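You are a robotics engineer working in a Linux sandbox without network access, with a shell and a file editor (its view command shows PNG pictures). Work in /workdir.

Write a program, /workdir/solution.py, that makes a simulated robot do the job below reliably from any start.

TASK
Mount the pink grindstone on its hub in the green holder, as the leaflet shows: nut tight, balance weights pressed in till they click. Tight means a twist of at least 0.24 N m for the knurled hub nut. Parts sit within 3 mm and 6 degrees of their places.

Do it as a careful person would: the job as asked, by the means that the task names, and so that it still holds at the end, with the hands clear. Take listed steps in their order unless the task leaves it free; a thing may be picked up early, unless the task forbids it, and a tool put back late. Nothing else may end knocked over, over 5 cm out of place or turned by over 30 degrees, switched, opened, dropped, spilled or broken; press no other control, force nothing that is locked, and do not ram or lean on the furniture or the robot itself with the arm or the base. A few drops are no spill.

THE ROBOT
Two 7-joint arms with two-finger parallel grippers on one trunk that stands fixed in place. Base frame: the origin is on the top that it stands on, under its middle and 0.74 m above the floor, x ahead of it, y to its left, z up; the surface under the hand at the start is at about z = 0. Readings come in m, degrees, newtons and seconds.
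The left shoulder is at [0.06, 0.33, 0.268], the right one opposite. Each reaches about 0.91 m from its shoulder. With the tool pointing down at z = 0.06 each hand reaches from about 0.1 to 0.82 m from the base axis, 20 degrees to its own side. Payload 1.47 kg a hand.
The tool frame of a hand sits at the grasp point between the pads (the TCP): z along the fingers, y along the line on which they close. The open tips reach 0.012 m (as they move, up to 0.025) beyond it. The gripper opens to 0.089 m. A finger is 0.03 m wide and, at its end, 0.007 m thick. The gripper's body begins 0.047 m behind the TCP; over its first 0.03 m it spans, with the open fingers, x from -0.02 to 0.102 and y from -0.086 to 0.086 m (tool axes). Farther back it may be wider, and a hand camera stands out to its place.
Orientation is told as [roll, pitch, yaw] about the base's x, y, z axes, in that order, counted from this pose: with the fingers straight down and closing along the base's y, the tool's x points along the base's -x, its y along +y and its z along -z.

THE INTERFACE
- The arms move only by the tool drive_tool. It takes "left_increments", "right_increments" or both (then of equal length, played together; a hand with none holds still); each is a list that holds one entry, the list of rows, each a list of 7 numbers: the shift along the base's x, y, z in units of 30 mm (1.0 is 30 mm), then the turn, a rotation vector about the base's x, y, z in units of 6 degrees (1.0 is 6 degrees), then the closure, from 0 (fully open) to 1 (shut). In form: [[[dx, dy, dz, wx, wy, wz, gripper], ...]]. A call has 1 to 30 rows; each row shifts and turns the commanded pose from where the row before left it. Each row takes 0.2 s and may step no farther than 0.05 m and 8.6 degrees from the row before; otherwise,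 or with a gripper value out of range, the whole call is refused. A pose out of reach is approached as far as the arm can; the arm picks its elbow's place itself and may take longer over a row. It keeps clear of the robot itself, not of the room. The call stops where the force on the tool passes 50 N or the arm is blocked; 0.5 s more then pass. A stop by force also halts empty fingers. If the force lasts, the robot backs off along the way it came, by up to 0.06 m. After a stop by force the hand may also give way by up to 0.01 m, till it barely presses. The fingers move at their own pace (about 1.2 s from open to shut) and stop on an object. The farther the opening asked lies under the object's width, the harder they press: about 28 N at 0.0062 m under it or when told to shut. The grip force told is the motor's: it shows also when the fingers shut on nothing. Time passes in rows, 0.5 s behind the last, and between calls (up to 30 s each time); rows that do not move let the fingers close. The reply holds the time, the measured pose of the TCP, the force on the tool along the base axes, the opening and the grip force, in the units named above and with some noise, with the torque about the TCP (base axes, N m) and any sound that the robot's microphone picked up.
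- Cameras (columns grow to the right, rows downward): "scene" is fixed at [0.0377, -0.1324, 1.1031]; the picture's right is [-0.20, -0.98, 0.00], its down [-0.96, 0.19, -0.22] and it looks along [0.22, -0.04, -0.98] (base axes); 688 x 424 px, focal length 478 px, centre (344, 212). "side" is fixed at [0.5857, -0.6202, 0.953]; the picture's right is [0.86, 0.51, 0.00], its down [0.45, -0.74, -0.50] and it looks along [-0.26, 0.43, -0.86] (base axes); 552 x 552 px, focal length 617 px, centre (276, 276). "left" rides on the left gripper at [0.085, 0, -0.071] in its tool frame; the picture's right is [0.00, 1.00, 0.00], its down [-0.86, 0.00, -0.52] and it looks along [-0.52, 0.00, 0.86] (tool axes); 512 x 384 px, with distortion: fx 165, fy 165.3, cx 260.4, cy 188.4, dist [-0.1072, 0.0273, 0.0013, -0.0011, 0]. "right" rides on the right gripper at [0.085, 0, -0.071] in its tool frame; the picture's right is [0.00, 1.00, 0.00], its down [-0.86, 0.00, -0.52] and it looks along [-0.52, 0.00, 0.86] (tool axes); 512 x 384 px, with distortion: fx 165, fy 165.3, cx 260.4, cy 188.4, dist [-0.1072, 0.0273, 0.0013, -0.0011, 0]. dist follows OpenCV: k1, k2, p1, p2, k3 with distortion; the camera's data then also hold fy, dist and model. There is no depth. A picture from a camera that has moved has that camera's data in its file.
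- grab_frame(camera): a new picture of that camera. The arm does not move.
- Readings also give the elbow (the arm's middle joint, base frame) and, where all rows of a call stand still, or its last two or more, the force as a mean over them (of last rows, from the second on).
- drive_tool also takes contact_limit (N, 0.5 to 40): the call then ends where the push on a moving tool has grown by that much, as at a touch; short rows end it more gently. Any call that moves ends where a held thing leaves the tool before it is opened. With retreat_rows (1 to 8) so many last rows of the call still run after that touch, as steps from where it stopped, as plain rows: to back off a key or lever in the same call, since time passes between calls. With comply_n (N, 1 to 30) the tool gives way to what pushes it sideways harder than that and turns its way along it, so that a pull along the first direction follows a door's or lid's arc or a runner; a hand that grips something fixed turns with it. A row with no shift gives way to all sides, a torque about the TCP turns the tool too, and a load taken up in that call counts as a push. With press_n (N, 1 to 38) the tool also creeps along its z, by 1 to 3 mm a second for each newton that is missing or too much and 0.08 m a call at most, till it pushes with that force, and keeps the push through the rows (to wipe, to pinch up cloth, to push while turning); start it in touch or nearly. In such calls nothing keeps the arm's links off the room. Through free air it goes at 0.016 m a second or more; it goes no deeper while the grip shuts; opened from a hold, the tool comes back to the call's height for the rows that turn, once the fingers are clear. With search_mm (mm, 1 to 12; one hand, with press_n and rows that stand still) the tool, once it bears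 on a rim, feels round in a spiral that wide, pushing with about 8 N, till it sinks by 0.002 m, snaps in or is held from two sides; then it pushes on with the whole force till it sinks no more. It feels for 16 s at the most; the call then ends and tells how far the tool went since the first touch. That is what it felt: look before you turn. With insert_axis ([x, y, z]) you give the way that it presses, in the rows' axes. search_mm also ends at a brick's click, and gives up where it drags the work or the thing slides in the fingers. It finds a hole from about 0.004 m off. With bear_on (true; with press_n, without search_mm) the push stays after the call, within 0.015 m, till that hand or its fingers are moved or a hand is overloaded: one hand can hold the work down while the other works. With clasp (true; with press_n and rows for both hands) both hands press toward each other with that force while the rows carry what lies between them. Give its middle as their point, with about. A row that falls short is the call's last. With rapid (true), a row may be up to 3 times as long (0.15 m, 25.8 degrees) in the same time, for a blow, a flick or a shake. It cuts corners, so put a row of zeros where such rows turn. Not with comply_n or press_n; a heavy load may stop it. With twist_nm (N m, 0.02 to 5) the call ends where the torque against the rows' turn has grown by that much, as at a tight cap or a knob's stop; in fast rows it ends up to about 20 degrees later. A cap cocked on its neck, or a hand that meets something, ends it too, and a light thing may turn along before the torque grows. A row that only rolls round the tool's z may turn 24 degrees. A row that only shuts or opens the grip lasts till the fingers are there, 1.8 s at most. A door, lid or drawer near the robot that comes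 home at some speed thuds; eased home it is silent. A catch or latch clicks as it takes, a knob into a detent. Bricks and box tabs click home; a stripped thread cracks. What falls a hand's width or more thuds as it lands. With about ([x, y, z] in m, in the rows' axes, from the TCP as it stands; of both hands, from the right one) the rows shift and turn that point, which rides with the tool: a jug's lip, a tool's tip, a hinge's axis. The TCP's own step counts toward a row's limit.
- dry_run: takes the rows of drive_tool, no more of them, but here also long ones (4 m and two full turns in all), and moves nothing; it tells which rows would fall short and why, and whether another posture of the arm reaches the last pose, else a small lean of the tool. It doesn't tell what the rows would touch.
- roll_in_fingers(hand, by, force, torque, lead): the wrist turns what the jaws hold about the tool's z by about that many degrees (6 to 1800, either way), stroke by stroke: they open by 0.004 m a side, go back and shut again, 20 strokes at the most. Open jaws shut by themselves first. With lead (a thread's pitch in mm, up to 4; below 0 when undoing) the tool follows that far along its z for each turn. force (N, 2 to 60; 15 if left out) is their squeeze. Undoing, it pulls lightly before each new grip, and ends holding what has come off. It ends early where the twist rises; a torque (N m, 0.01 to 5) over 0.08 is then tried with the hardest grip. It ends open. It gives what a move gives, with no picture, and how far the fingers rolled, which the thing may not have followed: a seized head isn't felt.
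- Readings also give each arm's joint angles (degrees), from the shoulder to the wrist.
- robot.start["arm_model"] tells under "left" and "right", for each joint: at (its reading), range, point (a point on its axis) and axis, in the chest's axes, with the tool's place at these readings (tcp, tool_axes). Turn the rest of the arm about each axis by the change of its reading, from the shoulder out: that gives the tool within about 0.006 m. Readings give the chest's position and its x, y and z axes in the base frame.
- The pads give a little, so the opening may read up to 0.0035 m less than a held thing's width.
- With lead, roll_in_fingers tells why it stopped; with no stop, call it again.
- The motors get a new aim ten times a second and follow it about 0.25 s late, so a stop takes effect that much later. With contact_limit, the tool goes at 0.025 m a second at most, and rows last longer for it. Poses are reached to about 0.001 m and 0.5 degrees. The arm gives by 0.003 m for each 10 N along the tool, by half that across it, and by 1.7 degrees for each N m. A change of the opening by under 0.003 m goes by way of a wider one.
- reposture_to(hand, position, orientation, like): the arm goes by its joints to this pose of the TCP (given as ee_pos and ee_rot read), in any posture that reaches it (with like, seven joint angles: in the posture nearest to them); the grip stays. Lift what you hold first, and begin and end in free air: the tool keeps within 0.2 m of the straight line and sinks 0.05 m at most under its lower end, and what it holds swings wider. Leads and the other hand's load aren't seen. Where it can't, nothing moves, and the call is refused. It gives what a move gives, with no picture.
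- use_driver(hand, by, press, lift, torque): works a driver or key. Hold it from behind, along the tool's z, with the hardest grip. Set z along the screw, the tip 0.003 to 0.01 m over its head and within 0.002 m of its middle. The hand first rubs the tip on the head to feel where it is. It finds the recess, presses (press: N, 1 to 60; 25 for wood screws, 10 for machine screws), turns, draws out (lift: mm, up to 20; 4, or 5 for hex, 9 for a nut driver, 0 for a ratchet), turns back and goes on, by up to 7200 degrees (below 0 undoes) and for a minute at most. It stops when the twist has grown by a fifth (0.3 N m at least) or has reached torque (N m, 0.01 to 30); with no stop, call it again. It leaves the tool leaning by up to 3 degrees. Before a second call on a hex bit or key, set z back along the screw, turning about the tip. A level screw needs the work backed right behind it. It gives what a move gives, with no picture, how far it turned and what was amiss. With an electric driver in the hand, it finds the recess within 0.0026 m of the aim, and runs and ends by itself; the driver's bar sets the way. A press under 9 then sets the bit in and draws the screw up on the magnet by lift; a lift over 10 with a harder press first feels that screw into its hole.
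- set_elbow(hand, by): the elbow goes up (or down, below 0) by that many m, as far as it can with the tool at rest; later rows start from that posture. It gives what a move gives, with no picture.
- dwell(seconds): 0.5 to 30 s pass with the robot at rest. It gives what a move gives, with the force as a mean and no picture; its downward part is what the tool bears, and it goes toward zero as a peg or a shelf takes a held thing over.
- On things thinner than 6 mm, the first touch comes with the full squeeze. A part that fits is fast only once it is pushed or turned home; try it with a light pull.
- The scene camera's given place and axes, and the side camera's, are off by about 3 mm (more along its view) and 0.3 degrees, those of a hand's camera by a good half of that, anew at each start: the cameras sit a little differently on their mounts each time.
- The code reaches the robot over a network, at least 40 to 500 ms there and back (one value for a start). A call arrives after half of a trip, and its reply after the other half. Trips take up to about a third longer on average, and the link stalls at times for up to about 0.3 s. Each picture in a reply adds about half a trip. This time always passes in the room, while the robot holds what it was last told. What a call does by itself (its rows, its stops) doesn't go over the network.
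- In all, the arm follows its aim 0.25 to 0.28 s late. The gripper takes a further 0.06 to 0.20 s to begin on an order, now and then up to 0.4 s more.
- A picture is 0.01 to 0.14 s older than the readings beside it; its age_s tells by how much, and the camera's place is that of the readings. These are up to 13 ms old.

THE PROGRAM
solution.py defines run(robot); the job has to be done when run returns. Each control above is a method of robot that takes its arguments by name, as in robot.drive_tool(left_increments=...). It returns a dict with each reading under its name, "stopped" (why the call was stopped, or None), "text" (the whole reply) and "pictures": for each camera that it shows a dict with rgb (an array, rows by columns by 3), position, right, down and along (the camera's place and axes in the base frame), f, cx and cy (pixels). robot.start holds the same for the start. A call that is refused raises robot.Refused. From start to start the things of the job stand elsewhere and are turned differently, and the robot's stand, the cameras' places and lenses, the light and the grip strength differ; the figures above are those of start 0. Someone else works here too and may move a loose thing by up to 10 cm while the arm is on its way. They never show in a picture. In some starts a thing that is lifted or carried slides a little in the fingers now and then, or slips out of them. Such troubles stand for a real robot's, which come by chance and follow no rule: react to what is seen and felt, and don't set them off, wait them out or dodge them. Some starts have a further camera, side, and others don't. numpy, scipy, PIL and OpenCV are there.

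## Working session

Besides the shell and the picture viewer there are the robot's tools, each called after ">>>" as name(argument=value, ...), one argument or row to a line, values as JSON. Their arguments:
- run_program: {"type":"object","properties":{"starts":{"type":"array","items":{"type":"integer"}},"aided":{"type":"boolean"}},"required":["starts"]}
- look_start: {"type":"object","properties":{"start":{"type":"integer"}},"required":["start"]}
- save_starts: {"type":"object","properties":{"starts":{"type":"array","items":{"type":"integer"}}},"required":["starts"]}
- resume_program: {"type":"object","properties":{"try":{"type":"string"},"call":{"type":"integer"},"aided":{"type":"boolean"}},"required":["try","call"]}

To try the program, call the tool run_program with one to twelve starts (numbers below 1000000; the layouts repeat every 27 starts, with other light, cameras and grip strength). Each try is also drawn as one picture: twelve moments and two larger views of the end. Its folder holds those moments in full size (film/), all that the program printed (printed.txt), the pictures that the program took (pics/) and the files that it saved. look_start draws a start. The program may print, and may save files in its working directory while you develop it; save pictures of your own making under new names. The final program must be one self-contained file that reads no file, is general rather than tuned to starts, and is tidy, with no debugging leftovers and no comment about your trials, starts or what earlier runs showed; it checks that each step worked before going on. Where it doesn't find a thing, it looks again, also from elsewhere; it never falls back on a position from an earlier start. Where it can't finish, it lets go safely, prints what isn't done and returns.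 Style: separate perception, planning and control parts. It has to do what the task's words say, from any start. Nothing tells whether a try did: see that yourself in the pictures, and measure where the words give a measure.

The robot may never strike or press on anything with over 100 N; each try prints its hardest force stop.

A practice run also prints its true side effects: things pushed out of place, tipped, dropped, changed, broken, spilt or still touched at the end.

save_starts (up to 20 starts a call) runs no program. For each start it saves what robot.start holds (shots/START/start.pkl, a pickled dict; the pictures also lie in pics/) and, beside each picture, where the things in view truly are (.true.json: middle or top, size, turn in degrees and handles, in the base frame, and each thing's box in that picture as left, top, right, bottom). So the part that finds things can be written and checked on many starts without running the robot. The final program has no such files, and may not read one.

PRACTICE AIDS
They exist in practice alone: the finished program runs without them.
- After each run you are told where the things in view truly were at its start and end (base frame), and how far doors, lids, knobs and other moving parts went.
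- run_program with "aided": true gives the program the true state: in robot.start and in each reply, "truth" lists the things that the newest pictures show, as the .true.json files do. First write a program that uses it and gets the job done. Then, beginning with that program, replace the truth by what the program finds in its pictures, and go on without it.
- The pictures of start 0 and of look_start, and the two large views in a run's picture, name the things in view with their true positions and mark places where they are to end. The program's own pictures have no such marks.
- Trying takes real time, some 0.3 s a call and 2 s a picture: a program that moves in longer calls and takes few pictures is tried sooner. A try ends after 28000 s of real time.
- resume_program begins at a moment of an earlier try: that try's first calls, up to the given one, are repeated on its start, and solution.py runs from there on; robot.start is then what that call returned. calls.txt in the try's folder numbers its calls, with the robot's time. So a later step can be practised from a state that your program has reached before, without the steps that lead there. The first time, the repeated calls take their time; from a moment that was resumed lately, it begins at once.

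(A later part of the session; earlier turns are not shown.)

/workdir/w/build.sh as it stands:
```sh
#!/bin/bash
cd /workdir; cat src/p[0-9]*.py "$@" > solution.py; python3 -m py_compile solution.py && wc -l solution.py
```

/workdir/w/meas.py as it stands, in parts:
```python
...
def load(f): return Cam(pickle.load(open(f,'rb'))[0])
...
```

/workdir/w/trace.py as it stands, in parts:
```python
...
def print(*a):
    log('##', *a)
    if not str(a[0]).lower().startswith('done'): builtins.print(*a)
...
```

>>> run_program(
  starts=[93,94,96,97,98,99],
)

```text
start 93: the program ran to its end; ended at 757 s after 374 calls; force stops 0; side effects: none; picture: runs/034_start93/film.png
truly, at the start (base frame, m): wheel hub middle [0.067, -0.199, 0.035], turned 93.0 degrees; blue card blotter middle [0.183, 0.001, 0.021], turned -29.0 degrees; pink grindstone middle [0.487, -0.297, 0.038], turned -61.0 degrees; blue card blotter middle [0.267, -0.046, 0.021], turned -29.0 degrees; outer flange middle [0.118, -0.091, 0.006], turned -81.0 degrees; knurled hub nut middle [0.288, -0.336, 0.01], turned -94.0 degrees; brass balance weight middle [0.452, -0.068, 0.012], turned -43.0 degrees; brass balance weight middle [0.483, -0.103, 0.012], turned -165.0 degrees; brass balance weight middle [0.435, -0.519, 0.012], turned 161.0 degrees; leaflet middle [0.518, 0.079, 0.133], turned -41.0 degrees; wheel rest middle [0.487, -0.297, 0.019], turned -61.0 degrees; weight block middle [0.47, -0.392, 0.007], turned -45.0 degrees; black crate middle [0.887, -0.223, 0.052], turned -42.0 degrees; blotter board middle [0.225, -0.022, 0.013], turned -29.0 degrees
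truly, at the end (base frame, m): wheel hub middle [0.357, -0.173, 0.066], turned 43.0 degrees; blue card blotter middle [0.357, -0.173, 0.073], turned -62.0 degrees; pink grindstone middle [0.357, -0.173, 0.065], turned -61.0 degrees; blue card blotter middle [0.357, -0.173, 0.056], turned -16.0 degrees; outer flange middle [0.357, -0.174, 0.08], turned -81.0 degrees; knurled hub nut middle [0.357, -0.173, 0.095], turned -78.0 degrees; brass balance weight middle [0.371, -0.191, 0.091], turned 5.0 degrees; brass balance weight middle [0.336, -0.177, 0.091], turned 24.0 degrees; brass balance weight middle [0.365, -0.153, 0.091], turned -145.0 degrees; weight block middle [0.47, -0.392, 0.007], turned -45.0 degrees; wheel rest middle [0.49, -0.297, 0.019], turned -62.0 degrees
Done: hub into the holder.
Done: first blotter on.
Done: stone on.
Done: second blotter on.
Done: outer flange on.
Done: nut on the stud.
Done: nut tight.
Done: first weight in.
Done: second weight in.
Done: third weight in.

start 94: the program ran to its end; ended at 787 s after 408 calls; force stops 0; side effects: none; picture: runs/034_start94/film.png
truly, at the start (base frame, m): wheel hub middle [0.285, 0.4, 0.035], turned -32.0 degrees; blue card blotter middle [0.405, 0.295, 0.021], turned -83.0 degrees; pink grindstone middle [0.343, -0.242, 0.038], turned -78.0 degrees; blue card blotter middle [0.416, 0.199, 0.021], turned -83.0 degrees; outer flange middle [0.269, 0.156, 0.006], turned -163.0 degrees; knurled hub nut middle [0.22, -0.008, 0.01], turned -92.0 degrees; brass balance weight middle [0.206, -0.311, 0.012], turned -134.0 degrees; brass balance weight middle [0.294, -0.4, 0.012], turned -115.0 degrees; brass balance weight middle [0.417, -0.047, 0.012], turned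 -124.0 degrees; leaflet middle [0.575, 0.047, 0.133], turned -90.0 degrees; blotter board middle [0.411, 0.247, 0.013], turned -83.0 degrees; wheel rest middle [0.343, -0.242, 0.019], turned -78.0 degrees; weight block middle [0.255, -0.31, 0.007], turned -90.0 degrees
truly, at the end (base frame, m): wheel hub middle [0.33, -0.075, 0.066], turned -92.0 degrees; blue card blotter middle [0.33, -0.075, 0.073], turned -161.0 degrees; pink grindstone middle [0.33, -0.075, 0.065], turned -80.0 degrees; blue card blotter middle [0.33, -0.075, 0.056], turned -82.0 degrees; outer flange middle [0.33, -0.075, 0.08], turned 150.0 degrees; knurled hub nut middle [0.33, -0.075, 0.095], turned -102.0 degrees; brass balance weight middle [0.308, -0.075, 0.091], turned -59.0 degrees; brass balance weight middle [0.341, -0.094, 0.091], turned -144.0 degrees; brass balance weight middle [0.341, -0.056, 0.091], turned -79.0 degrees; weight block middle [0.255, -0.31, 0.007], turned -90.0 degrees; wheel rest middle [0.342, -0.242, 0.019], turned -77.0 degrees; blotter board middle [0.411, 0.247, 0.013], turned -83.0 degrees; leaflet middle [0.575, 0.047, 0.133], turned -90.0 degrees
Done: hub into the holder.
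Done: first blotter on.
Done: stone on.
Done: second blotter on.
Done: outer flange on.
Done: nut on the stud.
Done: nut tight.
Done: first weight in.
Done: second weight in.
Done: third weight in.

start 96: the program ran to its end; ended at 750 s after 365 calls; force stops 0; side effects: none; picture: runs/034_start96/film.png
truly, at the start (base frame, m): wheel hub middle [0.305, -0.002, 0.035], turned 6.0 degrees; blue card blotter middle [0.082, 0.075, 0.021], turned -27.0 degrees; pink grindstone middle [0.548, -0.29, 0.038], turned -61.0 degrees; blue card blotter middle [0.167, 0.032, 0.021], turned -27.0 degrees; outer flange middle [0.11, -0.092, 0.006], turned -161.0 degrees; knurled hub nut middle [0.274, -0.116, 0.01], turned 157.0 degrees; brass balance weight middle [0.49, -0.131, 0.012], turned 58.0 degrees; brass balance weight middle [0.265, -0.192, 0.012], turned -118.0 degrees; brass balance weight middle [0.42, -0.093, 0.012], turned 33.0 degrees; leaflet middle [0.553, 0.073, 0.133], turned -40.0 degrees; weight block middle [0.47, -0.393, 0.007], turned -45.0 degrees; wheel rest middle [0.548, -0.29, 0.019], turned -61.0 degrees; blotter board middle [0.124, 0.054, 0.013], turned -27.0 degrees
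truly, at the end (base frame, m): wheel hub middle [0.357, -0.173, 0.066], turned 45.0 degrees; blue card blotter middle [0.357, -0.174, 0.056], turned -56.0 degrees; pink grindstone middle [0.357, -0.174, 0.065], turned -76.0 degrees; blue card blotter middle [0.356, -0.173, 0.073], turned -59.0 degrees; outer flange middle [0.357, -0.174, 0.08], turned -100.0 degrees; knurled hub nut middle [0.357, -0.173, 0.095], turned 141.0 degrees; brass balance weight middle [0.371, -0.157, 0.091], turned 62.0 degrees; brass balance weight middle [0.336, -0.17, 0.091], turned -144.0 degrees; brass balance weight middle [0.364, -0.194, 0.091], turned -83.0 degrees; blotter board middle [0.124, 0.054, 0.013], turned -27.0 degrees; weight block middle [0.47, -0.393, 0.007], turned -45.0 degrees; wheel rest middle [0.548, -0.29, 0.019], turned -61.0 degrees; leaflet middle [0.553, 0.073, 0.133], turned -40.0 degrees
Done: hub into the holder.
Done: first blotter on.
Done: stone on.
Done: second blotter on.
Done: outer flange on.
Done: nut on the stud.
Done: nut tight.
Done: first weight in.
Done: second weight in.
Done: third weight in.

start 97: the program ran to its end; ended at 1029 s after 450 calls; force stops 0; side effects: none; picture: runs/034_start97/film.png
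truly, at the start (base frame, m): wheel hub middle [0.306, 0.339, 0.035], turned 113.0 degrees; blue card blotter middle [0.245, 0.134, 0.021], turned -100.0 degrees; pink grindstone middle [0.345, -0.351, 0.038], turned -81.0 degrees; blue card blotter middle [0.229, 0.04, 0.021], turned -100.0 degrees; outer flange middle [0.361, 0.039, 0.006], turned -52.0 degrees; knurled hub nut middle [0.222, -0.241, 0.01], turned 68.0 degrees; brass balance weight middle [0.134, -0.491, 0.012], turned -173.0 degrees; brass balance weight middle [0.207, -0.03, 0.012], turned -173.0 degrees; brass balance weight middle [0.364, -0.119, 0.006], turned 90.0 degrees; wheel rest middle [0.345, -0.351, 0.019], turned -81.0 degrees; leaflet middle [0.531, -0.016, 0.133], turned -95.0 degrees; black crate middle [0.62, -0.535, 0.052], turned -87.0 degrees; weight block middle [0.205, -0.36, 0.007], turned -90.0 degrees; blotter board middle [0.237, 0.087, 0.013], turned -100.0 degrees
truly, at the end (base frame, m): wheel hub middle [0.28, -0.125, 0.066], turned -2.0 degrees; blue card blotter middle [0.28, -0.125, 0.056], turned -133.0 degrees; pink grindstone middle [0.28, -0.125, 0.065], turned -83.0 degrees; blue card blotter middle [0.28, -0.125, 0.073], turned -116.0 degrees; outer flange middle [0.28, -0.125, 0.08], turned -69.0 degrees; knurled hub nut middle [0.28, -0.125, 0.095], turned 81.0 degrees; brass balance weight middle [0.26, -0.133, 0.091], turned 88.0 degrees; brass balance weight middle [0.297, -0.139, 0.091], turned -168.0 degrees; brass balance weight middle [0.283, -0.104, 0.091], turned 45.0 degrees; wheel rest middle [0.345, -0.351, 0.019], turned -81.0 degrees; weight block middle [0.205, -0.36, 0.007], turned -90.0 degrees; blotter board middle [0.237, 0.087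, 0.013], turned -100.0 degrees; leaflet middle [0.531, -0.016, 0.133], turned -95.0 degrees; black crate middle [0.62, -0.535, 0.052], turned -87.0 degrees
Setback: the hub is no longer where it was seen.
Done: hub into the holder.
Done: first blotter on.
Done: stone on.
Done: second blotter on.
Done: outer flange on.
Done: nut on the stud.
Done: nut tight.
Done: first weight in.
Done: second weight in.
Done: third weight in.

start 98: the program ran to its end; ended at 930 s after 408 calls; force stops 0; side effects: none; picture: runs/034_start98/film.png
truly, at the start (base frame, m): wheel hub middle [0.161, -0.083, 0.035], turned -50.0 degrees; blue card blotter middle [0.165, 0.151, 0.021], turned -49.0 degrees; pink grindstone middle [0.512, -0.32, 0.038], turned -65.0 degrees; blue card blotter middle [0.228, 0.079, 0.021], turned -49.0 degrees; outer flange middle [0.147, -0.198, 0.006], turned 57.0 degrees; knurled hub nut middle [0.459, -0.122, 0.01], turned -172.0 degrees; brass balance weight middle [0.257, -0.099, 0.012], turned -95.0 degrees; brass balance weight middle [0.402, -0.248, 0.012], turned -47.0 degrees; brass balance weight middle [0.352, -0.369, 0.012], turned 104.0 degrees; leaflet middle [0.475, 0.059, 0.133], turned -47.0 degrees; weight block middle [0.47, -0.393, 0.007], turned -45.0 degrees; wheel rest middle [0.512, -0.32, 0.019], turned -65.0 degrees; blotter board middle [0.197, 0.115, 0.013], turned -49.0 degrees
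truly, at the end (base frame, m): wheel hub middle [0.357, -0.173, 0.066], turned -133.0 degrees; blue card blotter middle [0.357, -0.173, 0.056], turned -77.0 degrees; pink grindstone middle [0.357, -0.173, 0.065], turned -64.0 degrees; blue card blotter middle [0.357, -0.174, 0.073], turned -79.0 degrees; outer flange middle [0.357, -0.173, 0.08], turned 76.0 degrees; knurled hub nut middle [0.357, -0.173, 0.095], turned 177.0 degrees; brass balance weight middle [0.342, -0.189, 0.091], turned -18.0 degrees; brass balance weight middle [0.35, -0.152, 0.091], turned 119.0 degrees; brass balance weight middle [0.378, -0.179, 0.091], turned 91.0 degrees; blotter board middle [0.197, 0.115, 0.013], turned -49.0 degrees; leaflet middle [0.475, 0.059, 0.133], turned -47.0 degrees
Setback: the hub is no longer where it was seen.
Done: hub into the holder.
Done: first blotter on.
Done: stone on.
Done: second blotter on.
Setback: the flange slipped out of the left hand.
Done: outer flange on.
Done: nut on the stud.
Done: nut tight.
Done: first weight in.
Done: second weight in.
Done: third weight in.

start 99: the program ran to its end; ended at 762 s after 425 calls; force stops 0; side effects: none; picture: runs/034_start99/film.png
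truly, at the start (base frame, m): wheel hub middle [0.313, -0.32, 0.035], turned -46.0 degrees; blue card blotter middle [0.208, -0.006, 0.021], turned -16.0 degrees; pink grindstone middle [0.534, -0.246, 0.038], turned -44.0 degrees; blue card blotter middle [0.3, -0.033, 0.021], turned -16.0 degrees; outer flange middle [0.133, -0.229, 0.006], turned 135.0 degrees; knurled hub nut middle [0.151, -0.094, 0.01], turned 153.0 degrees; brass balance weight middle [0.244, -0.328, 0.012], turned 167.0 degrees; brass balance weight middle [0.596, -0.332, 0.012], turned -72.0 degrees; brass balance weight middle [0.43, -0.286, 0.012], turned -158.0 degrees; leaflet middle [0.527, 0.059, 0.133], turned -44.0 degrees; wheel rest middle [0.534, -0.246, 0.019], turned -44.0 degrees; blotter board middle [0.254, -0.02, 0.013], turned -16.0 degrees; weight block middle [0.47, -0.393, 0.007], turned -45.0 degrees
truly, at the end (base frame, m): wheel hub middle [0.357, -0.173, 0.066], turned 43.0 degrees; blue card blotter middle [0.357, -0.173, 0.073], turned 28.0 degrees; pink grindstone middle [0.357, -0.174, 0.065], turned -71.0 degrees; blue card blotter middle [0.357, -0.174, 0.056], turned -3.0 degrees; outer flange middle [0.357, -0.173, 0.08], turned 118.0 degrees; knurled hub nut middle [0.357, -0.173, 0.095], turned 119.0 degrees; brass balance weight middle [0.339, -0.162, 0.091], turned -89.0 degrees; brass balance weight middle [0.357, -0.195, 0.091], turned -119.0 degrees; brass balance weight middle [0.377, -0.163, 0.091], turned -53.0 degrees; blotter board middle [0.254, -0.02, 0.013], turned -16.0 degrees; leaflet middle [0.527, 0.059, 0.133], turned -44.0 degrees
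Done: hub into the holder.
Done: first blotter on.
Done: stone on.
Done: second blotter on.
Done: outer flange on.
Setback: the nut slipped out of the left hand.
Done: nut on the stud.
Done: nut tight.
Done: first weight in.
Done: second weight in.
Done: third weight in.
```

```bash
cd /workdir; w/build.sh w/dbg.py w/trace.py w/drop_all.py; df -h /workdir | tail -1
```

```text
2612 solution.py
/dev/vda        252G  7.3G   74G   9% /
```

>>> run_program(
  starts=[54,55,56,57,58,61],
  aided=true,
)

```text
start 54: the program ran to its end; ended at 1062 s after 582 calls; force stops 0; side effects: none; picture: runs/035_start54/film.png
truly, at the start (base frame, m): wheel hub middle [0.425, -0.079, 0.035], turned 134.0 degrees; blue card blotter middle [0.428, 0.16, 0.021], turned -83.0 degrees; pink grindstone middle [0.395, -0.31, 0.038], turned -81.0 degrees; blue card blotter middle [0.441, 0.065, 0.021], turned -83.0 degrees; outer flange middle [0.225, -0.016, 0.006], turned 105.0 degrees; knurled hub nut middle [0.301, -0.582, 0.01], turned 59.0 degrees; brass balance weight middle [0.17, -0.195, 0.012], turned 155.0 degrees; brass balance weight middle [0.141, -0.408, 0.012], turned 80.0 degrees; brass balance weight middle [0.392, -0.19, 0.012], turned -22.0 degrees; leaflet middle [0.64, -0.178, 0.133], turned -87.0 degrees; blotter board middle [0.434, 0.112, 0.013], turned -83.0 degrees; weight block middle [0.255, -0.41, 0.007], turned -90.0 degrees; wheel rest middle [0.395, -0.31, 0.019], turned -81.0 degrees
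truly, at the end (base frame, m): wheel hub middle [0.33, -0.175, 0.066], turned -180.0 degrees; blue card blotter middle [0.33, -0.175, 0.073], turned -81.0 degrees; pink grindstone middle [0.33, -0.175, 0.065], turned -56.0 degrees; blue card blotter middle [0.33, -0.175, 0.056], turned -127.0 degrees; outer flange middle [0.33, -0.175, 0.08], turned 105.0 degrees; knurled hub nut middle [0.33, -0.175, 0.095], turned 96.0 degrees; brass balance weight middle [0.314, -0.159, 0.091], turned -174.0 degrees; brass balance weight middle [0.324, -0.196, 0.091], turned 22.0 degrees; brass balance weight middle [0.351, -0.169, 0.091], turned -152.0 degrees; blotter board middle [0.434, 0.112, 0.013], turned -83.0 degrees; weight block middle [0.255, -0.41, 0.007], turned -90.0 degrees; wheel rest middle [0.395, -0.31, 0.019], turned -81.0 degrees
DROP hub lift [ 0.42 -0.08  0.08]
Setback: the hub slipped out of the left hand.
DROP weight lift [ 0.4  -0.19  0.13]
Setback: the weight slipped out of the right hand.
DROP blotter over [ 0.33 -0.17  0.14]
Setback: the blotter slipped out of the right hand.
DROP flange lift [ 0.23 -0.02  0.06]
Setback: the flange slipped out of the left hand.
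DROP nut 0.83 [ 0.36 -0.24  0.15]
Setback: the nut slipped out of the right hand.
Setback: the weight is no longer where it was seen.

start 55: the program ran to its end; ended at 1625 s after 724 calls; force stops 0; side effects: none; picture: runs/035_start55/film.png
truly, at the start (base frame, m): wheel hub middle [0.203, 0.4, 0.035], turned -172.0 degrees; blue card blotter middle [0.176, 0.211, 0.021], turned -112.0 degrees; pink grindstone middle [0.233, -0.278, 0.038], turned -113.0 degrees; blue card blotter middle [0.14, 0.122, 0.021], turned -112.0 degrees; outer flange middle [0.304, 0.023, 0.006], turned 25.0 degrees; knurled hub nut middle [0.337, -0.124, 0.01], turned 72.0 degrees; brass balance weight middle [0.139, -0.068, 0.012], turned -166.0 degrees; brass balance weight middle [0.217, 0.049, 0.012], turned 154.0 degrees; brass balance weight middle [0.405, -0.086, 0.012], turned 151.0 degrees; leaflet middle [0.539, -0.077, 0.133], turned -86.0 degrees; wheel rest middle [0.233, -0.278, 0.019], turned -113.0 degrees; blotter board middle [0.158, 0.167, 0.013], turned -112.0 degrees; weight block middle [0.155, -0.31, 0.007], turned -90.0 degrees; black crate middle [0.57, -0.485, 0.052], turned -87.0 degrees
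truly, at the end (base frame, m): wheel hub middle [0.23, -0.075, 0.066], turned 90.0 degrees; blue card blotter middle [0.23, -0.075, 0.073], turned -121.0 degrees; pink grindstone middle [0.23, -0.075, 0.065], turned -103.0 degrees; blue card blotter middle [0.23, -0.075, 0.056], turned -127.0 degrees; outer flange middle [0.23, -0.075, 0.08], turned 25.0 degrees; knurled hub nut middle [0.23, -0.075, 0.095], turned 63.0 degrees; brass balance weight middle [0.243, -0.057, 0.091], turned 71.0 degrees; brass balance weight middle [0.267, -0.103, 0.079], turned -61.0 degrees; brass balance weight middle [0.209, -0.073, 0.091], turned 147.0 degrees; blotter board middle [0.158, 0.167, 0.013], turned -112.0 degrees; wheel rest middle [0.233, -0.277, 0.019], turned -112.0 degrees; weight block middle [0.155, -0.31, 0.007], turned -90.0 degrees; black crate middle [0.57, -0.485, 0.052], turned -87.0 degrees; leaflet middle [0.539, -0.077, 0.133], turned -86.0 degrees
DROP hub 0.69 [0.34 0.1  0.2 ]
Setback: the hub slipped out of the left hand.
Setback: the hub is no longer where it was seen.
DROP blotter lift [0.17 0.2  0.08]
Setback: the blotter slipped out of the right hand.
DROP flange lift [0.31 0.04 0.1 ]
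Setback: the flange slipped out of the right hand.
Setback: the flange is no longer where it was seen.
DROP nut lift [ 0.34 -0.12  0.06]
Setback: the nut slipped out of the left hand.
DROP weight over [ 0.25 -0.05  0.16]
Setback: the weight slipped out of the right hand.
Setback: no hand could take up the weight at [ 0.267 -0.096  0.079].
Setback: no hand could take up the weight at [ 0.267 -0.094  0.079].
Setback: no hand could take up the weight at [ 0.267 -0.094  0.079].
Setback: no hand could take up the weight at [ 0.266 -0.094  0.079].
Setback: no hand could take up the weight at [ 0.266 -0.094  0.079].
Setback: the weight is no longer where it was seen.
Setback: no hand could take up the weight at [ 0.265 -0.095  0.079].
Setback: no hand could take up the weight at [ 0.266 -0.095  0.079].
Setback: no hand could take up the weight at [ 0.266 -0.101  0.079].
Stopped: 9 attempts have failed. Not done: third weight in.

start 56: the program ran to its end; ended at 2918 s after 1598 calls; force stops 0; side effects: none; picture: runs/035_start56/film.png
truly, at the start (base frame, m): wheel hub middle [0.421, -0.044, 0.035], turned -145.0 degrees; blue card blotter middle [0.293, 0.267, 0.021], turned -61.0 degrees; pink grindstone middle [0.362, -0.323, 0.038], turned -106.0 degrees; blue card blotter middle [0.339, 0.183, 0.021], turned -61.0 degrees; outer flange middle [0.188, 0.202, 0.006], turned 58.0 degrees; knurled hub nut middle [0.304, 0.074, 0.01], turned 124.0 degrees; brass balance weight middle [0.219, -0.182, 0.012], turned 92.0 degrees; brass balance weight middle [0.31, -0.182, 0.012], turned -170.0 degrees; brass balance weight middle [0.239, -0.095, 0.012], turned 129.0 degrees; wheel rest middle [0.362, -0.323, 0.019], turned -106.0 degrees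; leaflet middle [0.634, -0.065, 0.133], turned -84.0 degrees; weight block middle [0.255, -0.31, 0.007], turned -90.0 degrees; blotter board middle [0.316, 0.225, 0.013], turned -61.0 degrees
truly, at the end (base frame, m): wheel hub middle [0.549, -0.014, 0.02], turned 46.0 degrees; blue card blotter middle [0.293, 0.267, 0.021], turned -61.0 degrees; pink grindstone middle [0.362, -0.323, 0.038], turned -106.0 degrees; blue card blotter middle [0.339, 0.183, 0.021], turned -61.0 degrees; outer flange middle [0.188, 0.202, 0.006], turned 58.0 degrees; knurled hub nut middle [0.304, 0.074, 0.01], turned 124.0 degrees; brass balance weight middle [0.219, -0.182, 0.012], turned 92.0 degrees; brass balance weight middle [0.31, -0.182, 0.012], turned -170.0 degrees; brass balance weight middle [0.239, -0.095, 0.012], turned 129.0 degrees; wheel rest middle [0.362, -0.323, 0.019], turned -106.0 degrees; leaflet middle [0.667, -0.067, 0.133], turned -87.0 degrees; black crate middle [0.67, -0.485, 0.052], turned -87.0 degrees; weight block middle [0.255, -0.31, 0.007], turned -90.0 degrees; blotter board middle [0.316, 0.225, 0.013], turned -61.0 degrees
DROP hub 0.42 [ 0.38 -0.06  0.18]
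Setback: the hub slipped out of the left hand.
Setback: the hub is no longer where it was seen.
Setback: the hub is no longer where it was seen.
Setback: the hub is no longer where it was seen.
Setback: the hub is no longer where it was seen.
Setback: the hub is no longer where it was seen.
Setback: no hand could take up the hub at [ 0.735 -0.416  0.038].
Setback: the hub is no longer where it was seen.
Setback: no hand could take up the hub at [ 0.734 -0.416  0.038].
Stopped: 9 attempts have failed. Not done: hub into the holder, first blotter on, stone on, second blotter on, outer flange on, nut on the stud, nut tight, first weight in, second weight in, third weight in.

start 57: the program ran to its end; ended at 981 s after 555 calls; force stops 0; side effects: none; picture: runs/035_start57/film.png
truly, at the start (base frame, m): wheel hub middle [0.22, 0.332, 0.035], turned 68.0 degrees; blue card blotter middle [0.417, 0.322, 0.021], turned -116.0 degrees; pink grindstone middle [0.352, -0.205, 0.038], turned -122.0 degrees; blue card blotter middle [0.376, 0.235, 0.021], turned -116.0 degrees; outer flange middle [0.329, 0.069, 0.006], turned -167.0 degrees; knurled hub nut middle [0.109, -0.139, 0.01], turned 11.0 degrees; brass balance weight middle [0.243, -0.005, 0.012], turned 71.0 degrees; brass balance weight middle [0.184, -0.115, 0.012], turned 120.0 degrees; brass balance weight middle [0.346, -0.35, 0.012], turned 64.0 degrees; blotter board middle [0.396, 0.278, 0.013], turned -116.0 degrees; wheel rest middle [0.352, -0.205, 0.019], turned -122.0 degrees; leaflet middle [0.596, -0.073, 0.133], turned -92.0 degrees; weight block middle [0.255, -0.31, 0.007], turned -90.0 degrees
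truly, at the end (base frame, m): wheel hub middle [0.33, -0.075, 0.066], turned 0.0 degrees; blue card blotter middle [0.33, -0.075, 0.073], turned -144.0 degrees; pink grindstone middle [0.33, -0.075, 0.065], turned -107.0 degrees; blue card blotter middle [0.33, -0.075, 0.056], turned -161.0 degrees; outer flange middle [0.33, -0.075, 0.08], turned 150.0 degrees; knurled hub nut middle [0.33, -0.075, 0.095], turned 35.0 degrees; brass balance weight middle [0.309, -0.075, 0.091], turned 123.0 degrees; brass balance weight middle [0.341, -0.094, 0.091], turned 108.0 degrees; brass balance weight middle [0.341, -0.056, 0.091], turned 123.0 degrees; weight block middle [0.255, -0.31, 0.007], turned -90.0 degrees; blotter board middle [0.396, 0.279, 0.013], turned -115.0 degrees; wheel rest middle [0.352, -0.205, 0.019], turned -122.0 degrees
DROP hub lift [0.23 0.33 0.1 ]
Setback: the hub slipped out of the left hand.
DROP blotter lift [0.42 0.32 0.09]
Setback: the blotter slipped out of the left hand.
DROP flange 0.81 [ 0.33 -0.05  0.15]
Setback: the flange slipped out of the left hand.
DROP nut 0.33 [ 0.21 -0.13  0.16]
Setback: the nut slipped out of the left hand.
DROP weight over [ 0.3  -0.07  0.16]
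Setback: the weight slipped out of the right hand.
Setback: no hand could take up the weight at [ 0.26  -0.25   0.006].
Setback: the weight first had to be moved to where there is more room.

start 58: the program ran to its end; ended at 1131 s after 617 calls; force stops 0; side effects: none; picture: runs/035_start58/film.png
truly, at the start (base frame, m): wheel hub middle [0.247, 0.367, 0.035], turned 60.0 degrees; blue card blotter middle [0.408, 0.318, 0.021], turned -87.0 degrees; pink grindstone middle [0.335, -0.221, 0.038], turned -74.0 degrees; blue card blotter middle [0.413, 0.222, 0.021], turned -87.0 degrees; outer flange middle [0.183, 0.08, 0.006], turned 33.0 degrees; knurled hub nut middle [0.315, 0.043, 0.01], turned -157.0 degrees; brass balance weight middle [0.2, -0.411, 0.012], turned 138.0 degrees; brass balance weight middle [0.405, -0.37, 0.012], turned 67.0 degrees; brass balance weight middle [0.105, -0.225, 0.012], turned -14.0 degrees; leaflet middle [0.631, -0.075, 0.133], turned -98.0 degrees; wheel rest middle [0.335, -0.221, 0.019], turned -74.0 degrees; weight block middle [0.255, -0.31, 0.007], turned -90.0 degrees; blotter board middle [0.41, 0.27, 0.013], turned -87.0 degrees
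truly, at the end (base frame, m): wheel hub middle [0.33, -0.075, 0.066], turned -2.0 degrees; blue card blotter middle [0.33, -0.075, 0.073], turned -105.0 degrees; pink grindstone middle [0.33, -0.075, 0.065], turned -75.0 degrees; blue card blotter middle [0.33, -0.076, 0.056], turned -157.0 degrees; outer flange middle [0.33, -0.075, 0.08], turned 4.0 degrees; knurled hub nut middle [0.33, -0.075, 0.095], turned 26.0 degrees; brass balance weight middle [0.348, -0.063, 0.091], turned -155.0 degrees; brass balance weight middle [0.311, -0.066, 0.091], turned -81.0 degrees; brass balance weight middle [0.332, -0.097, 0.091], turned -158.0 degrees; weight block middle [0.255, -0.31, 0.007], turned -90.0 degrees; wheel rest middle [0.335, -0.221, 0.019], turned -73.0 degrees; blotter board middle [0.41, 0.27, 0.013], turned -87.0 degrees
DROP hub lift [0.26 0.37 0.1 ]
Setback: the hub slipped out of the left hand.
DROP blotter 0.72 [0.37 0.01 0.16]
Setback: the blotter slipped out of the right hand.
DROP flange 0.09 [0.2  0.07 0.15]
Setback: the flange slipped out of the right hand.
DROP nut lift [0.31 0.06 0.12]
Setback: the nut slipped out of the right hand.
Setback: the nut slid over the thread.
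Setback: the nut first had to be moved to where there is more room.
DROP weight 0.97 [ 0.31 -0.07  0.16]
Setback: the weight slipped out of the right hand.
Setback: the weight first had to be moved to where there is more room.

start 61: the program ran to its end; ended at 1392 s after 664 calls; force stops 0; side effects: none; picture: runs/035_start61/film.png
truly, at the start (base frame, m): wheel hub middle [0.441, 0.088, 0.035], turned 70.0 degrees; blue card blotter middle [0.477, 0.292, 0.021], turned -125.0 degrees; pink grindstone middle [0.399, -0.308, 0.038], turned -86.0 degrees; blue card blotter middle [0.422, 0.213, 0.021], turned -125.0 degrees; outer flange middle [0.183, 0.081, 0.006], turned 56.0 degrees; knurled hub nut middle [0.461, -0.075, 0.01], turned -66.0 degrees; brass balance weight middle [0.416, -0.028, 0.012], turned 163.0 degrees; brass balance weight middle [0.346, -0.205, 0.012], turned 1.0 degrees; brass balance weight middle [0.425, -0.139, 0.012], turned -45.0 degrees; blotter board middle [0.45, 0.252, 0.013], turned -125.0 degrees; wheel rest middle [0.399, -0.308, 0.019], turned -86.0 degrees; leaflet middle [0.647, -0.057, 0.133], turned -90.0 degrees; weight block middle [0.255, -0.31, 0.007], turned -90.0 degrees
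truly, at the end (base frame, m): wheel hub middle [0.33, -0.075, 0.066], turned -2.0 degrees; blue card blotter middle [0.33, -0.075, 0.073], turned 143.0 degrees; pink grindstone middle [0.33, -0.075, 0.065], turned -83.0 degrees; blue card blotter middle [0.33, -0.076, 0.056], turned 157.0 degrees; outer flange middle [0.33, -0.075, 0.08], turned 11.0 degrees; knurled hub nut middle [0.33, -0.075, 0.095], turned -159.0 degrees; brass balance weight middle [0.309, -0.068, 0.091], turned -65.0 degrees; brass balance weight middle [0.334, -0.097, 0.091], turned -139.0 degrees; brass balance weight middle [0.346, -0.061, 0.091], turned 27.0 degrees; wheel rest middle [0.4, -0.307, 0.019], turned -86.0 degrees; weight block middle [0.255, -0.31, 0.007], turned -90.0 degrees; blotter board middle [0.45, 0.252, 0.013], turned -125.0 degrees
DROP hub lift [0.44 0.09 0.09]
Setback: the hub slipped out of the left hand.
DROP blotter over [ 0.33 -0.08  0.14]
Setback: the blotter slipped out of the left hand.
DROP flange 0.46 [0.26 0.02 0.15]
Setback: the flange slipped out of the right hand.
DROP nut lift [ 0.48 -0.07  0.11]
Setback: the nut slipped out of the left hand.
Setback: the nut first had to be moved to where there is more room.
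Setback: the nut slid over the thread.
Setback: the nut first had to be moved to where there is more room.
DROP weight 0.91 [ 0.34 -0.12  0.16]
Setback: the weight slipped out of the left hand.
Setback: the weight first had to be moved to where there is more room.
```

```bash
cd /workdir; grep -E "^(##|>> (note|grasp|drag|search|set_aside))|FIT (confirm|inspect)" runs/035_start56/log.txt | cut -c1-330 | sed -E 's/(stone|blotter|flange|nut|weight) \[[^]]*\] ax \[[^]]*\];? ?//g' | head -60; python3 - <<'EOF'
import glob,pickle
last=None
for f in sorted(glob.glob('/workdir/runs/035_start56/v*.pkl')):
    r=pickle.load(open(f,'rb'))
    for t in r['truth'] or []:
        if t['name'] in('wheel hub','leaflet'):
            k=(t['name'],[round(x,2) for x in t['centre']],t['tilt'])
            if k not in (last or []): print(f[-7:-4],r['time'],r['tag'][-50:],k); last=(last or [])+[k]
EOF
```

```text
>> note [[hub [421.4 -43.7   0. ] ax [0. 0.]; weight [ 3
>> grasp [hub [421.4 -43.7   0. ] ax [0. 0.]; left [421. -44. 177.] yaw 60 pitch 0 c0.1; hub [-0.   0.  53.9] ax [0. 0.]]
   FIT confirm hub [421.9 -44.1   0. ] ax [0. 0.] s0.41 ERR [ 0.9 -0.1 -0.5] tilt 0 yaw -145.0
   FIT confirm hub [421.7 -44.5   0. ] ax [0. 0.] s0.44 ERR [ 0.7 -0.5 -0.5] tilt 0 yaw -145.0
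## DROP hub 0.42 [ 0.38 -0.06  0.18]
## Setback: the hub slipped out of the left hand.
   FIT inspect hub [323.  -80.3  33.3] ax [20.7 10.2] s0.34 ERR [-213.5  -60.2   44.9] tilt 117 yaw 46.0
>> search_near [[ 0.3355 -0.0742  0.0649]]
>> note [[]]
>> search_bench []
>> note [[]]
>> search_near [[ 0.3299 -0.055   0.    ]]
>> note [[]]
>> search_near [[ 0.3299 -0.285   0.    ]]
>> note [[]]
>> search_near [[ 0.1099 -0.0549  0.    ]]
>> note [[]]
>> search_near [[ 0.5499 -0.055   0.    ]]
>> note [[]]
>> search_near [[0.33  0.175 0.   ]]
>> note [[]]
>> search_near [[ 0.1099 -0.2849  0.    ]]
>> note [[]]
>> search_near [[ 0.5499 -0.285   0.    ]]
>> note [[]]
>> search_near [[0.11   0.1751 0.    ]]
>> note [[]]
>> search_near [[0.55  0.175 0.   ]]
>> note [[]]
>> search_near [[ 0.3298 -0.515   0.    ]]
>> note [[]]
>> search_near [[0.3301 0.405  0.    ]]
>> note [[hub [189.2 200.8   9.5] ax [22.1 24.3]]]
>> grasp [hub [189.2 200.8   9.5] ax [22.1 24.3]; left [263. 282. 167.] yaw 60 pitch 34 c1.8; hub [-0.   0.  53.9] ax [0. 0.]]
   FIT confirm hub [188.3 196.4   9.5] ax [19.3 26.6] s0.46 ERR [-349.1  226.4   17.7] tilt 117 yaw 46.0
   FIT confirm hub [189.  193.2   9.5] ax [18.8 27. ] s0.38 ERR [-348.7  223.4   17.7] tilt 117 yaw 46.0
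   FIT confirm hub [189.  193.3   9.5] ax [18.8 27. ] s0.38 ERR [-348.7  223.6   17.7] tilt 117 yaw 46.0
>> grasp [hub [189.  193.3   9.5] ax [18.8 27. ]; left [274. 338. 169.] yaw -112 pitch -49 c2.2; hub [12.7  0.  55.7] ax [-14.8   0. ]]
   FIT confirm hub [189.  193.3   9.5] ax [18.8 27. ] s0.00 ERR [-348.7  223.6   17.7] tilt 117 yaw 46.0
   FIT confirm hub [189.  193.3   9.5] ax [18.8 27. ] s0.00 ERR [-348.7  223.6   17.7] tilt 117 yaw 46.0
   FIT confirm hub [189.  193.3   9.5] ax [18.8 27. ] s0.00 ERR [-348.7  223.6   17.7] tilt 117 yaw 46.0
>> grasp [hub [189.  193.3   9.5] ax [18.8 27. ]; right [238. 249. 171.] yaw -112 pitch -19 c2.7; hub [-12.7   0.   55.7] ax [14.8  0. ]]
   FIT confirm hub [187.8 199.9   9.5] ax [20.3 25.8] s0.42 ERR [-349.   229.5   17.7] tilt 117 yaw 46.0
   FIT confirm hub [187.5 203.2   9.5] ax [21.9 24.5] s0.33 ERR [-348.3  231.9   17.7] tilt 117 yaw 46.0
   FIT confirm hub [187.6 203.9   9.5] ax [21.6 24.8] s0.33 ERR [-348.4  232.8   17.7] tilt 117 yaw 46.0
>> grasp [hub [187.6 203.9   9.5] ax [21.6 24.8]; left [260. 287. 167.] yaw -143 pitch -34 c1.7; hub [-0.   0.  53.9] ax [0. 0.]]
   FIT confirm hub [191.2 205.2   9.5] ax [23.  23.5] s0.38 ERR [-344.   233.3   17.7] tilt 117 yaw 46.0
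   FIT confirm hub [191.2 205.2   9.5] ax [23.  23.5] s0.00 ERR [-344.   233.3   17.7] tilt 117 yaw 46.0
   FIT confirm hub [191.2 205.2   9.5] ax [23.  23.5] s0.00 ERR [-344.   233.3   17.7] tilt 117 yaw 46.0
>> grasp [hub [191.2 205.2   9.5] ax [23.  23.5]; left [249. 252. 171.] yaw -122 pitch -19 c2.6; hub [-12.7   0.   55.7] ax [14.8  0. ]]
   FIT confirm hub [187.4 202.7   9.5] ax [23.5 23. ] s0.47 ERR [-347.5  230.6   17.7] tilt 117 yaw 46.0
   FIT confirm hub [188.5 203.8   9.5] ax [22.9 23.6] s0.34 ERR [-346.7  232.    17.7] tilt 117 yaw 46.0
   FIT confirm hub [188.6 203.8   9.5] ax [22.6 23.8] s0.33 ERR [-346.7  232.2   17.7] tilt 117 yaw 46.0
>> grasp [hub [188.6 203.8   9.5] ax [22.6 23.8]; left [265. 284. 167.] yaw 34 pitch 34 c3.2; hub [-0.   0.  53.9] ax [0. 0.]]
   FIT confirm hub [184.9 199.    9.5] ax [19.8 26.2] s0.46 ERR [-352.2  228.8   17.7] tilt 117 yaw 46.0
   FIT confirm hub [180.5 199.4   9.5] ax [20.4 25.8] s0.36 ERR [-356.2  229.    17.7] tilt 117 yaw 46.0
   FIT confirm hub [180.4 199.6   9.5] ax [20.7 25.5] s0.36 ERR [-356.2  229.    17.7] tilt 117 yaw 46.0
>> grasp [hub [180.4 199.6   9.5] ax [20.7 25.5]; left [324. 433. 168.] yaw 63 pitch 64 c4.3; hub [-25.1   0.   52.8] ax [28.6  0. ]]
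   FIT confirm hub [191.1 206.2   9.5] ax [17.8 27.6] s0.47 ERR [-347.2  236.8   17.7] tilt 117 yaw 46.0
   FIT confirm hub [197.4 211.6   9.5] ax [16.3 28.6] s0.41 ERR [-341.8  242.8   17.7] tilt 117 yaw 46.0
000 0.0 find_bench ('wheel hub', [0.42, -0.04, 0.04], 0)
000 0.0 find_bench ('leaflet', [0.63, -0.07, 0.13], 0)
018 112.9 persist/inspect/circle_stack/look_from ('wheel hub', [0.55, -0.01, 0.02], 117)
018 112.9 persist/inspect/circle_stack/look_from ('leaflet', [0.67, -0.07, 0.13], 0)
```

View /workdir/runs/035_start56/film.png

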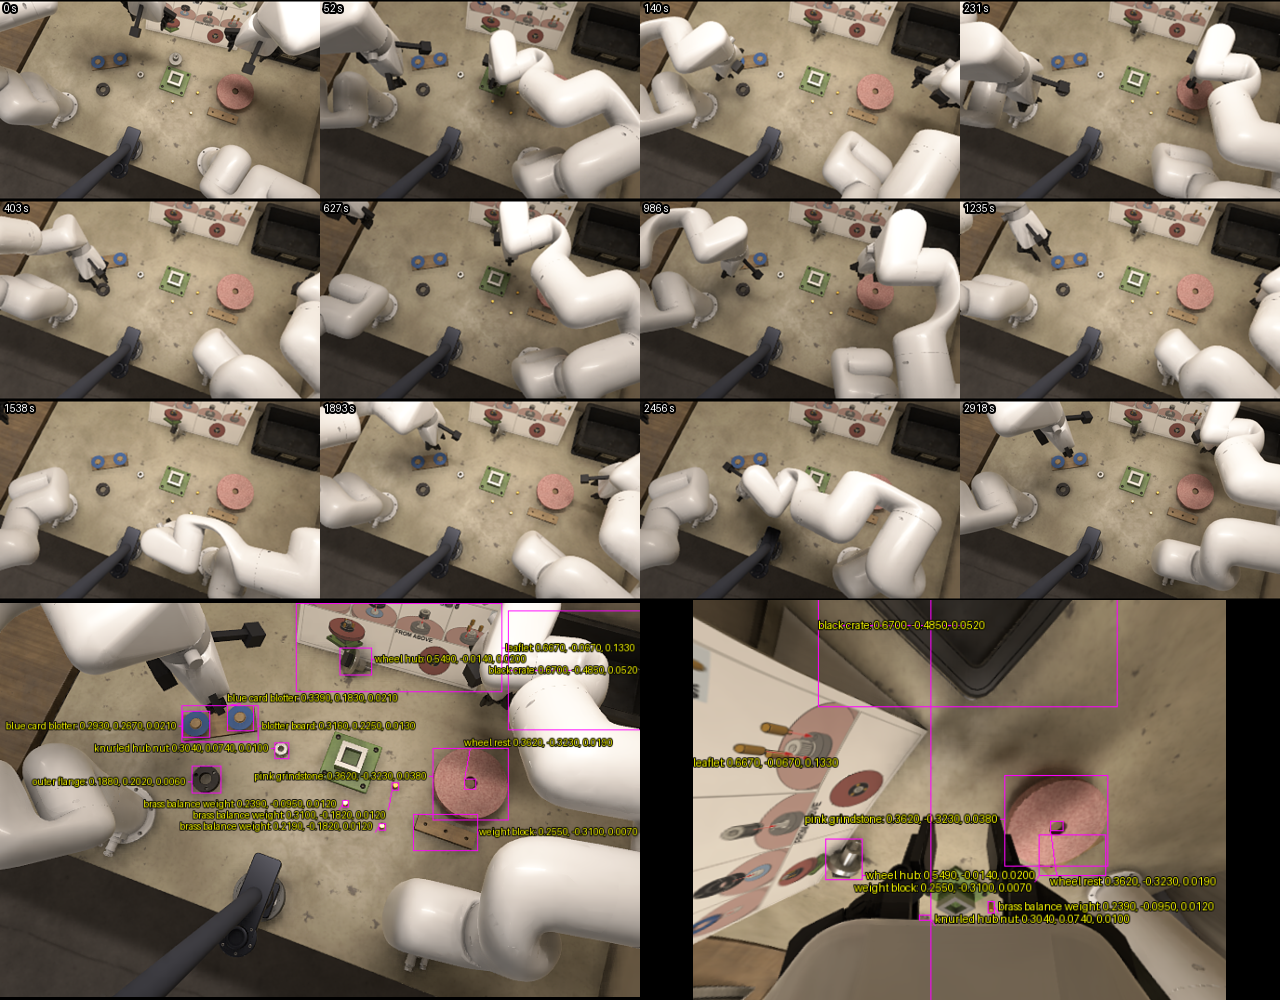

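```bash
cd /workdir; n=$(grep -n ">> drag" runs/035_start55/log.txt | head -1 | cut -d: -f1); sed -n "$((n-3)),$((n+16))p" runs/035_start55/log.txt | cut -c1-260;  grep -E "^(>> (grasp|drag|set_aside))" runs/035_start55/log.txt | tail -22 | cut -c1-150 | awk 'NR<10'; n=$(grep -n ">> drag" runs/035_start57/log.txt | head -1 | cut -d: -f1); sed -n "$((n-1)),$((n+14))p" runs/035_start57/log.txt | cut -c1-260; grep -E "^(>> (grasp|drag|set_aside))" runs/035_start57/log.txt | tail -6 | cut -c1-150
```

```text
## Done: second weight in.
>> set_aside [weight [ 275.1 -103.9   79. ] ax [-40.4  40.6]; .]
<< set_aside False
>> drag [weight [ 275.1 -103.9   79. ] ax [-40.4  40.6]]
   cpu 23.7
   1051.2 repos r  [ 396.7 -178.6  205.3] [0.1, 55.0, -30.0] F [-0.7, 0.4, -0.4] Mz -0.01 w 0.0202 0.1 dq2 
   1052.4 dwell r  [ 396.6 -178.7  205.3] [0.0, 54.9, -30.2] F [-0.1, -1.0, 0.7] Mz 0.0 w 0.0202 0.1  
   view 115 right persist/mount_weight/fetch/drag
   SHARE weight 1.00
   FIT confirm weight [ 275.2 -104.3   79. ] ax [-39.1  41.9] s0.74 ERR [ 0.4 -0.9  0. ] tilt 90 yaw -136.0
   1053.9 drive r  [ 396.6 -178.7  205.3] [0.0, 54.9, -30.2] F [-0.8, 0.0, 0.6] Mz 0.02 w 0.0001 17.2  
   1061.7 drive r contact_limit=3 [ 277.2 -110.2  107.4] [0.0, 55.0, -30.2] F [0.4, -0.2, 0.7] Mz 0.0 w 0.0001 17.1  STOP stopped in row 10 (right hand): the force on the tool changed by as much as was asked; the commanded pose now lies on the row's line, as f
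   1066.9 drive r press_n=4 [ 311.8 -129.3   90.7] [0.0, 54.9, -30.2] F [0.9, -0.3, -0.5] Mz 0.02 w 0.0001 17.0  
   1071.6 drive r  [ 431.3 -198.8  204.4] [0.0, 55.0, -30.2] F [-0.7, 0.4, -0.3] Mz 0.02 w 0.0001 17.1  
   1073.0 drive r  [ 431.3 -198.8  204.4] [0.0, 54.9, -30.2] F [0.5, -0.4, 0.3] Mz -0.02 w 0.026 0.0  
>> search_near [[ 0.2674 -0.0959  0.079 ]]
   1074.5 repos l  [364.3  23.3 161.9] [0.1, 5.1, 29.7] F [0.6, 0.6, -0.3] Mz 0.01 w 0.0201 0.1 dq14 
   1075.6 dwell l  [364.4  23.1 161.9] [0.0, 4.9, 29.7] F [0.0, -0.9, -0.1] Mz 0.0 w 0.0201 0.1  
   view 116 left persist/mount_weight/fetch/drag/lose/search_for/search_near/look_from
   1077.8 repos l  [261.9 -94.7 161.7] [0.0, 4.8, -0.1] F [0.1, 0.7, 0.2] Mz -0.03 w 0.0201 0.1 dq3 
>> grasp [nut [ 340.9 -129.5    0. ] ax [0. 0.]; left [ 341. -129.  153.] yaw 150 pitch 0 c0.4; nut [-0.   0.  29.7] ax [0. 0.]]
>> grasp [weight [217.4  48.5   0. ] ax [0. 0.]; right [217.  59. 158.] yaw -90 pitch 0 c0.1; weight [-10.5   0.   35.4] ax [0. 0.]]
>> grasp [weight [405.2 -85.1   0. ] ax [0. 0.]; left [395. -85. 158.] yaw 0 pitch 0 c0.3; weight [-10.5   0.   35.4] ax [0. 0.]]
>> grasp [weight [137.8 -67.9   0. ] ax [0. 0.]; left [127. -68. 158.] yaw 0 pitch 0 c1.0; weight [-10.5   0.   35.4] ax [0. 0.]]
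>> set_aside [weight [ 275.1 -103.9   79. ] ax [-40.4  40.6]; .]
>> drag [weight [ 275.1 -103.9   79. ] ax [-40.4  40.6]]
>> set_aside [weight [ 274.7 -101.7   79. ] ax [-39.2  41.8]; .]
>> drag [weight [ 274.7 -101.7   79. ] ax [-39.2  41.8]]
>> set_aside [weight [ 275.7 -100.4   79. ] ax [-47.2  32.5]; .]
<< set_aside False
>> drag [weight [ 248.2 -250.5    6. ] ax [57.3  0.3]]
>> search_near [[ 0.2597 -0.2504  0.006 ]]
   cpu 18.6
    803.6 repos r  [ 212.6 -150.5  161.2] [0.0, 5.2, 165.0] F [-1.2, 0.3, -0.3] Mz 0.02 w 0.0 22.7 dq2 
    804.6 dwell r  [ 212.9 -150.1  161.7] [0.1, 5.1, 165.1] F [0.2, 0.1, 0.6] Mz 0.0 w 0.0 23.1  
   view 93 right persist/mount_weight/fetch/drag/lose/search_for/search_near/look_from
    807.0 repos r  [ 238.2 -395.1  388.1] [-0.2, 0.0, 160.0] F [0.0, -0.4, -1.1] Mz -0.07 w 0.0 22.8 dq1 
    810.1 repos l  [ 243.3 -210.7  161.7] [0.2, 5.0, 29.9] F [-0.9, 0.3, 0.0] Mz 0.01 w 0.0444 0.1 dq3 
    811.2 dwell l  [ 243.3 -210.6  161.8] [0.2, 5.0, 29.9] F [0.2, -0.2, 1.0] Mz 0.03 w 0.0444 0.1  
   view 94 left persist/mount_weight/fetch/drag/lose/search_for/search_near/look_from
    812.4 repos l  [ 316.6 -281.6  144.3] [0.2, 19.9, 60.0] F [0.6, -0.3, 0.0] Mz 0.02 w 0.0444 0.1 dq2 
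    813.5 dwell l  [ 317.2 -281.6  144.5] [-0.1, 20.0, 60.0] F [-0.4, 0.0, 0.5] Mz 0.01 w 0.0444 0.1  
   view 95 left persist/mount_weight/fetch/drag/lose/search_for/search_near/look_from
   FIT fit_fallen weight [ 339.7 -346.8    6. ] ax [ 50.7 -26.7] s0.55 ERR [ 3.9 -2.2 -6. ] tilt 0 yaw 64.0
   FIT fit_fallen weight [ 175.1 -106.2    6. ] ax [-43.   37.9] s0.71 ERR [-0.6  0.4 -0. ] tilt 90 yaw 48.0
>> set_aside [weight [ 248.2 -250.5    6. ] ax [57.3  0.3]; .]
>> drag [weight [ 248.2 -250.5    6. ] ax [57.3  0.3]]
>> grasp [weight [ 346.3 -349.9    0. ] ax [0. 0.]; right [ 357. -350.  158.] yaw -180 pitch 0 c0.1; weight [-10.5   0.   35.4] ax [0. 0.]]
>> set_aside [weight [ 175.1 -106.2    6. ] ax [-43.   37.9]; .]
>> grasp [weight [ 175.1 -106.2    6. ] ax [-43.   37.9]; left [164. -97. 143.] yaw 139 pitch 0 c2.8; weight [14.5  0.  20.4] ax [-57.3   0. ]]
>> grasp [weight [258.6  84.5   6. ] ax [57.3  1.7]; right [399.  89. 147.] yaw 2 pitch 45 c0.7; weight [ 0.4  0.  33.8] ax [-40.5   0. ]]
```

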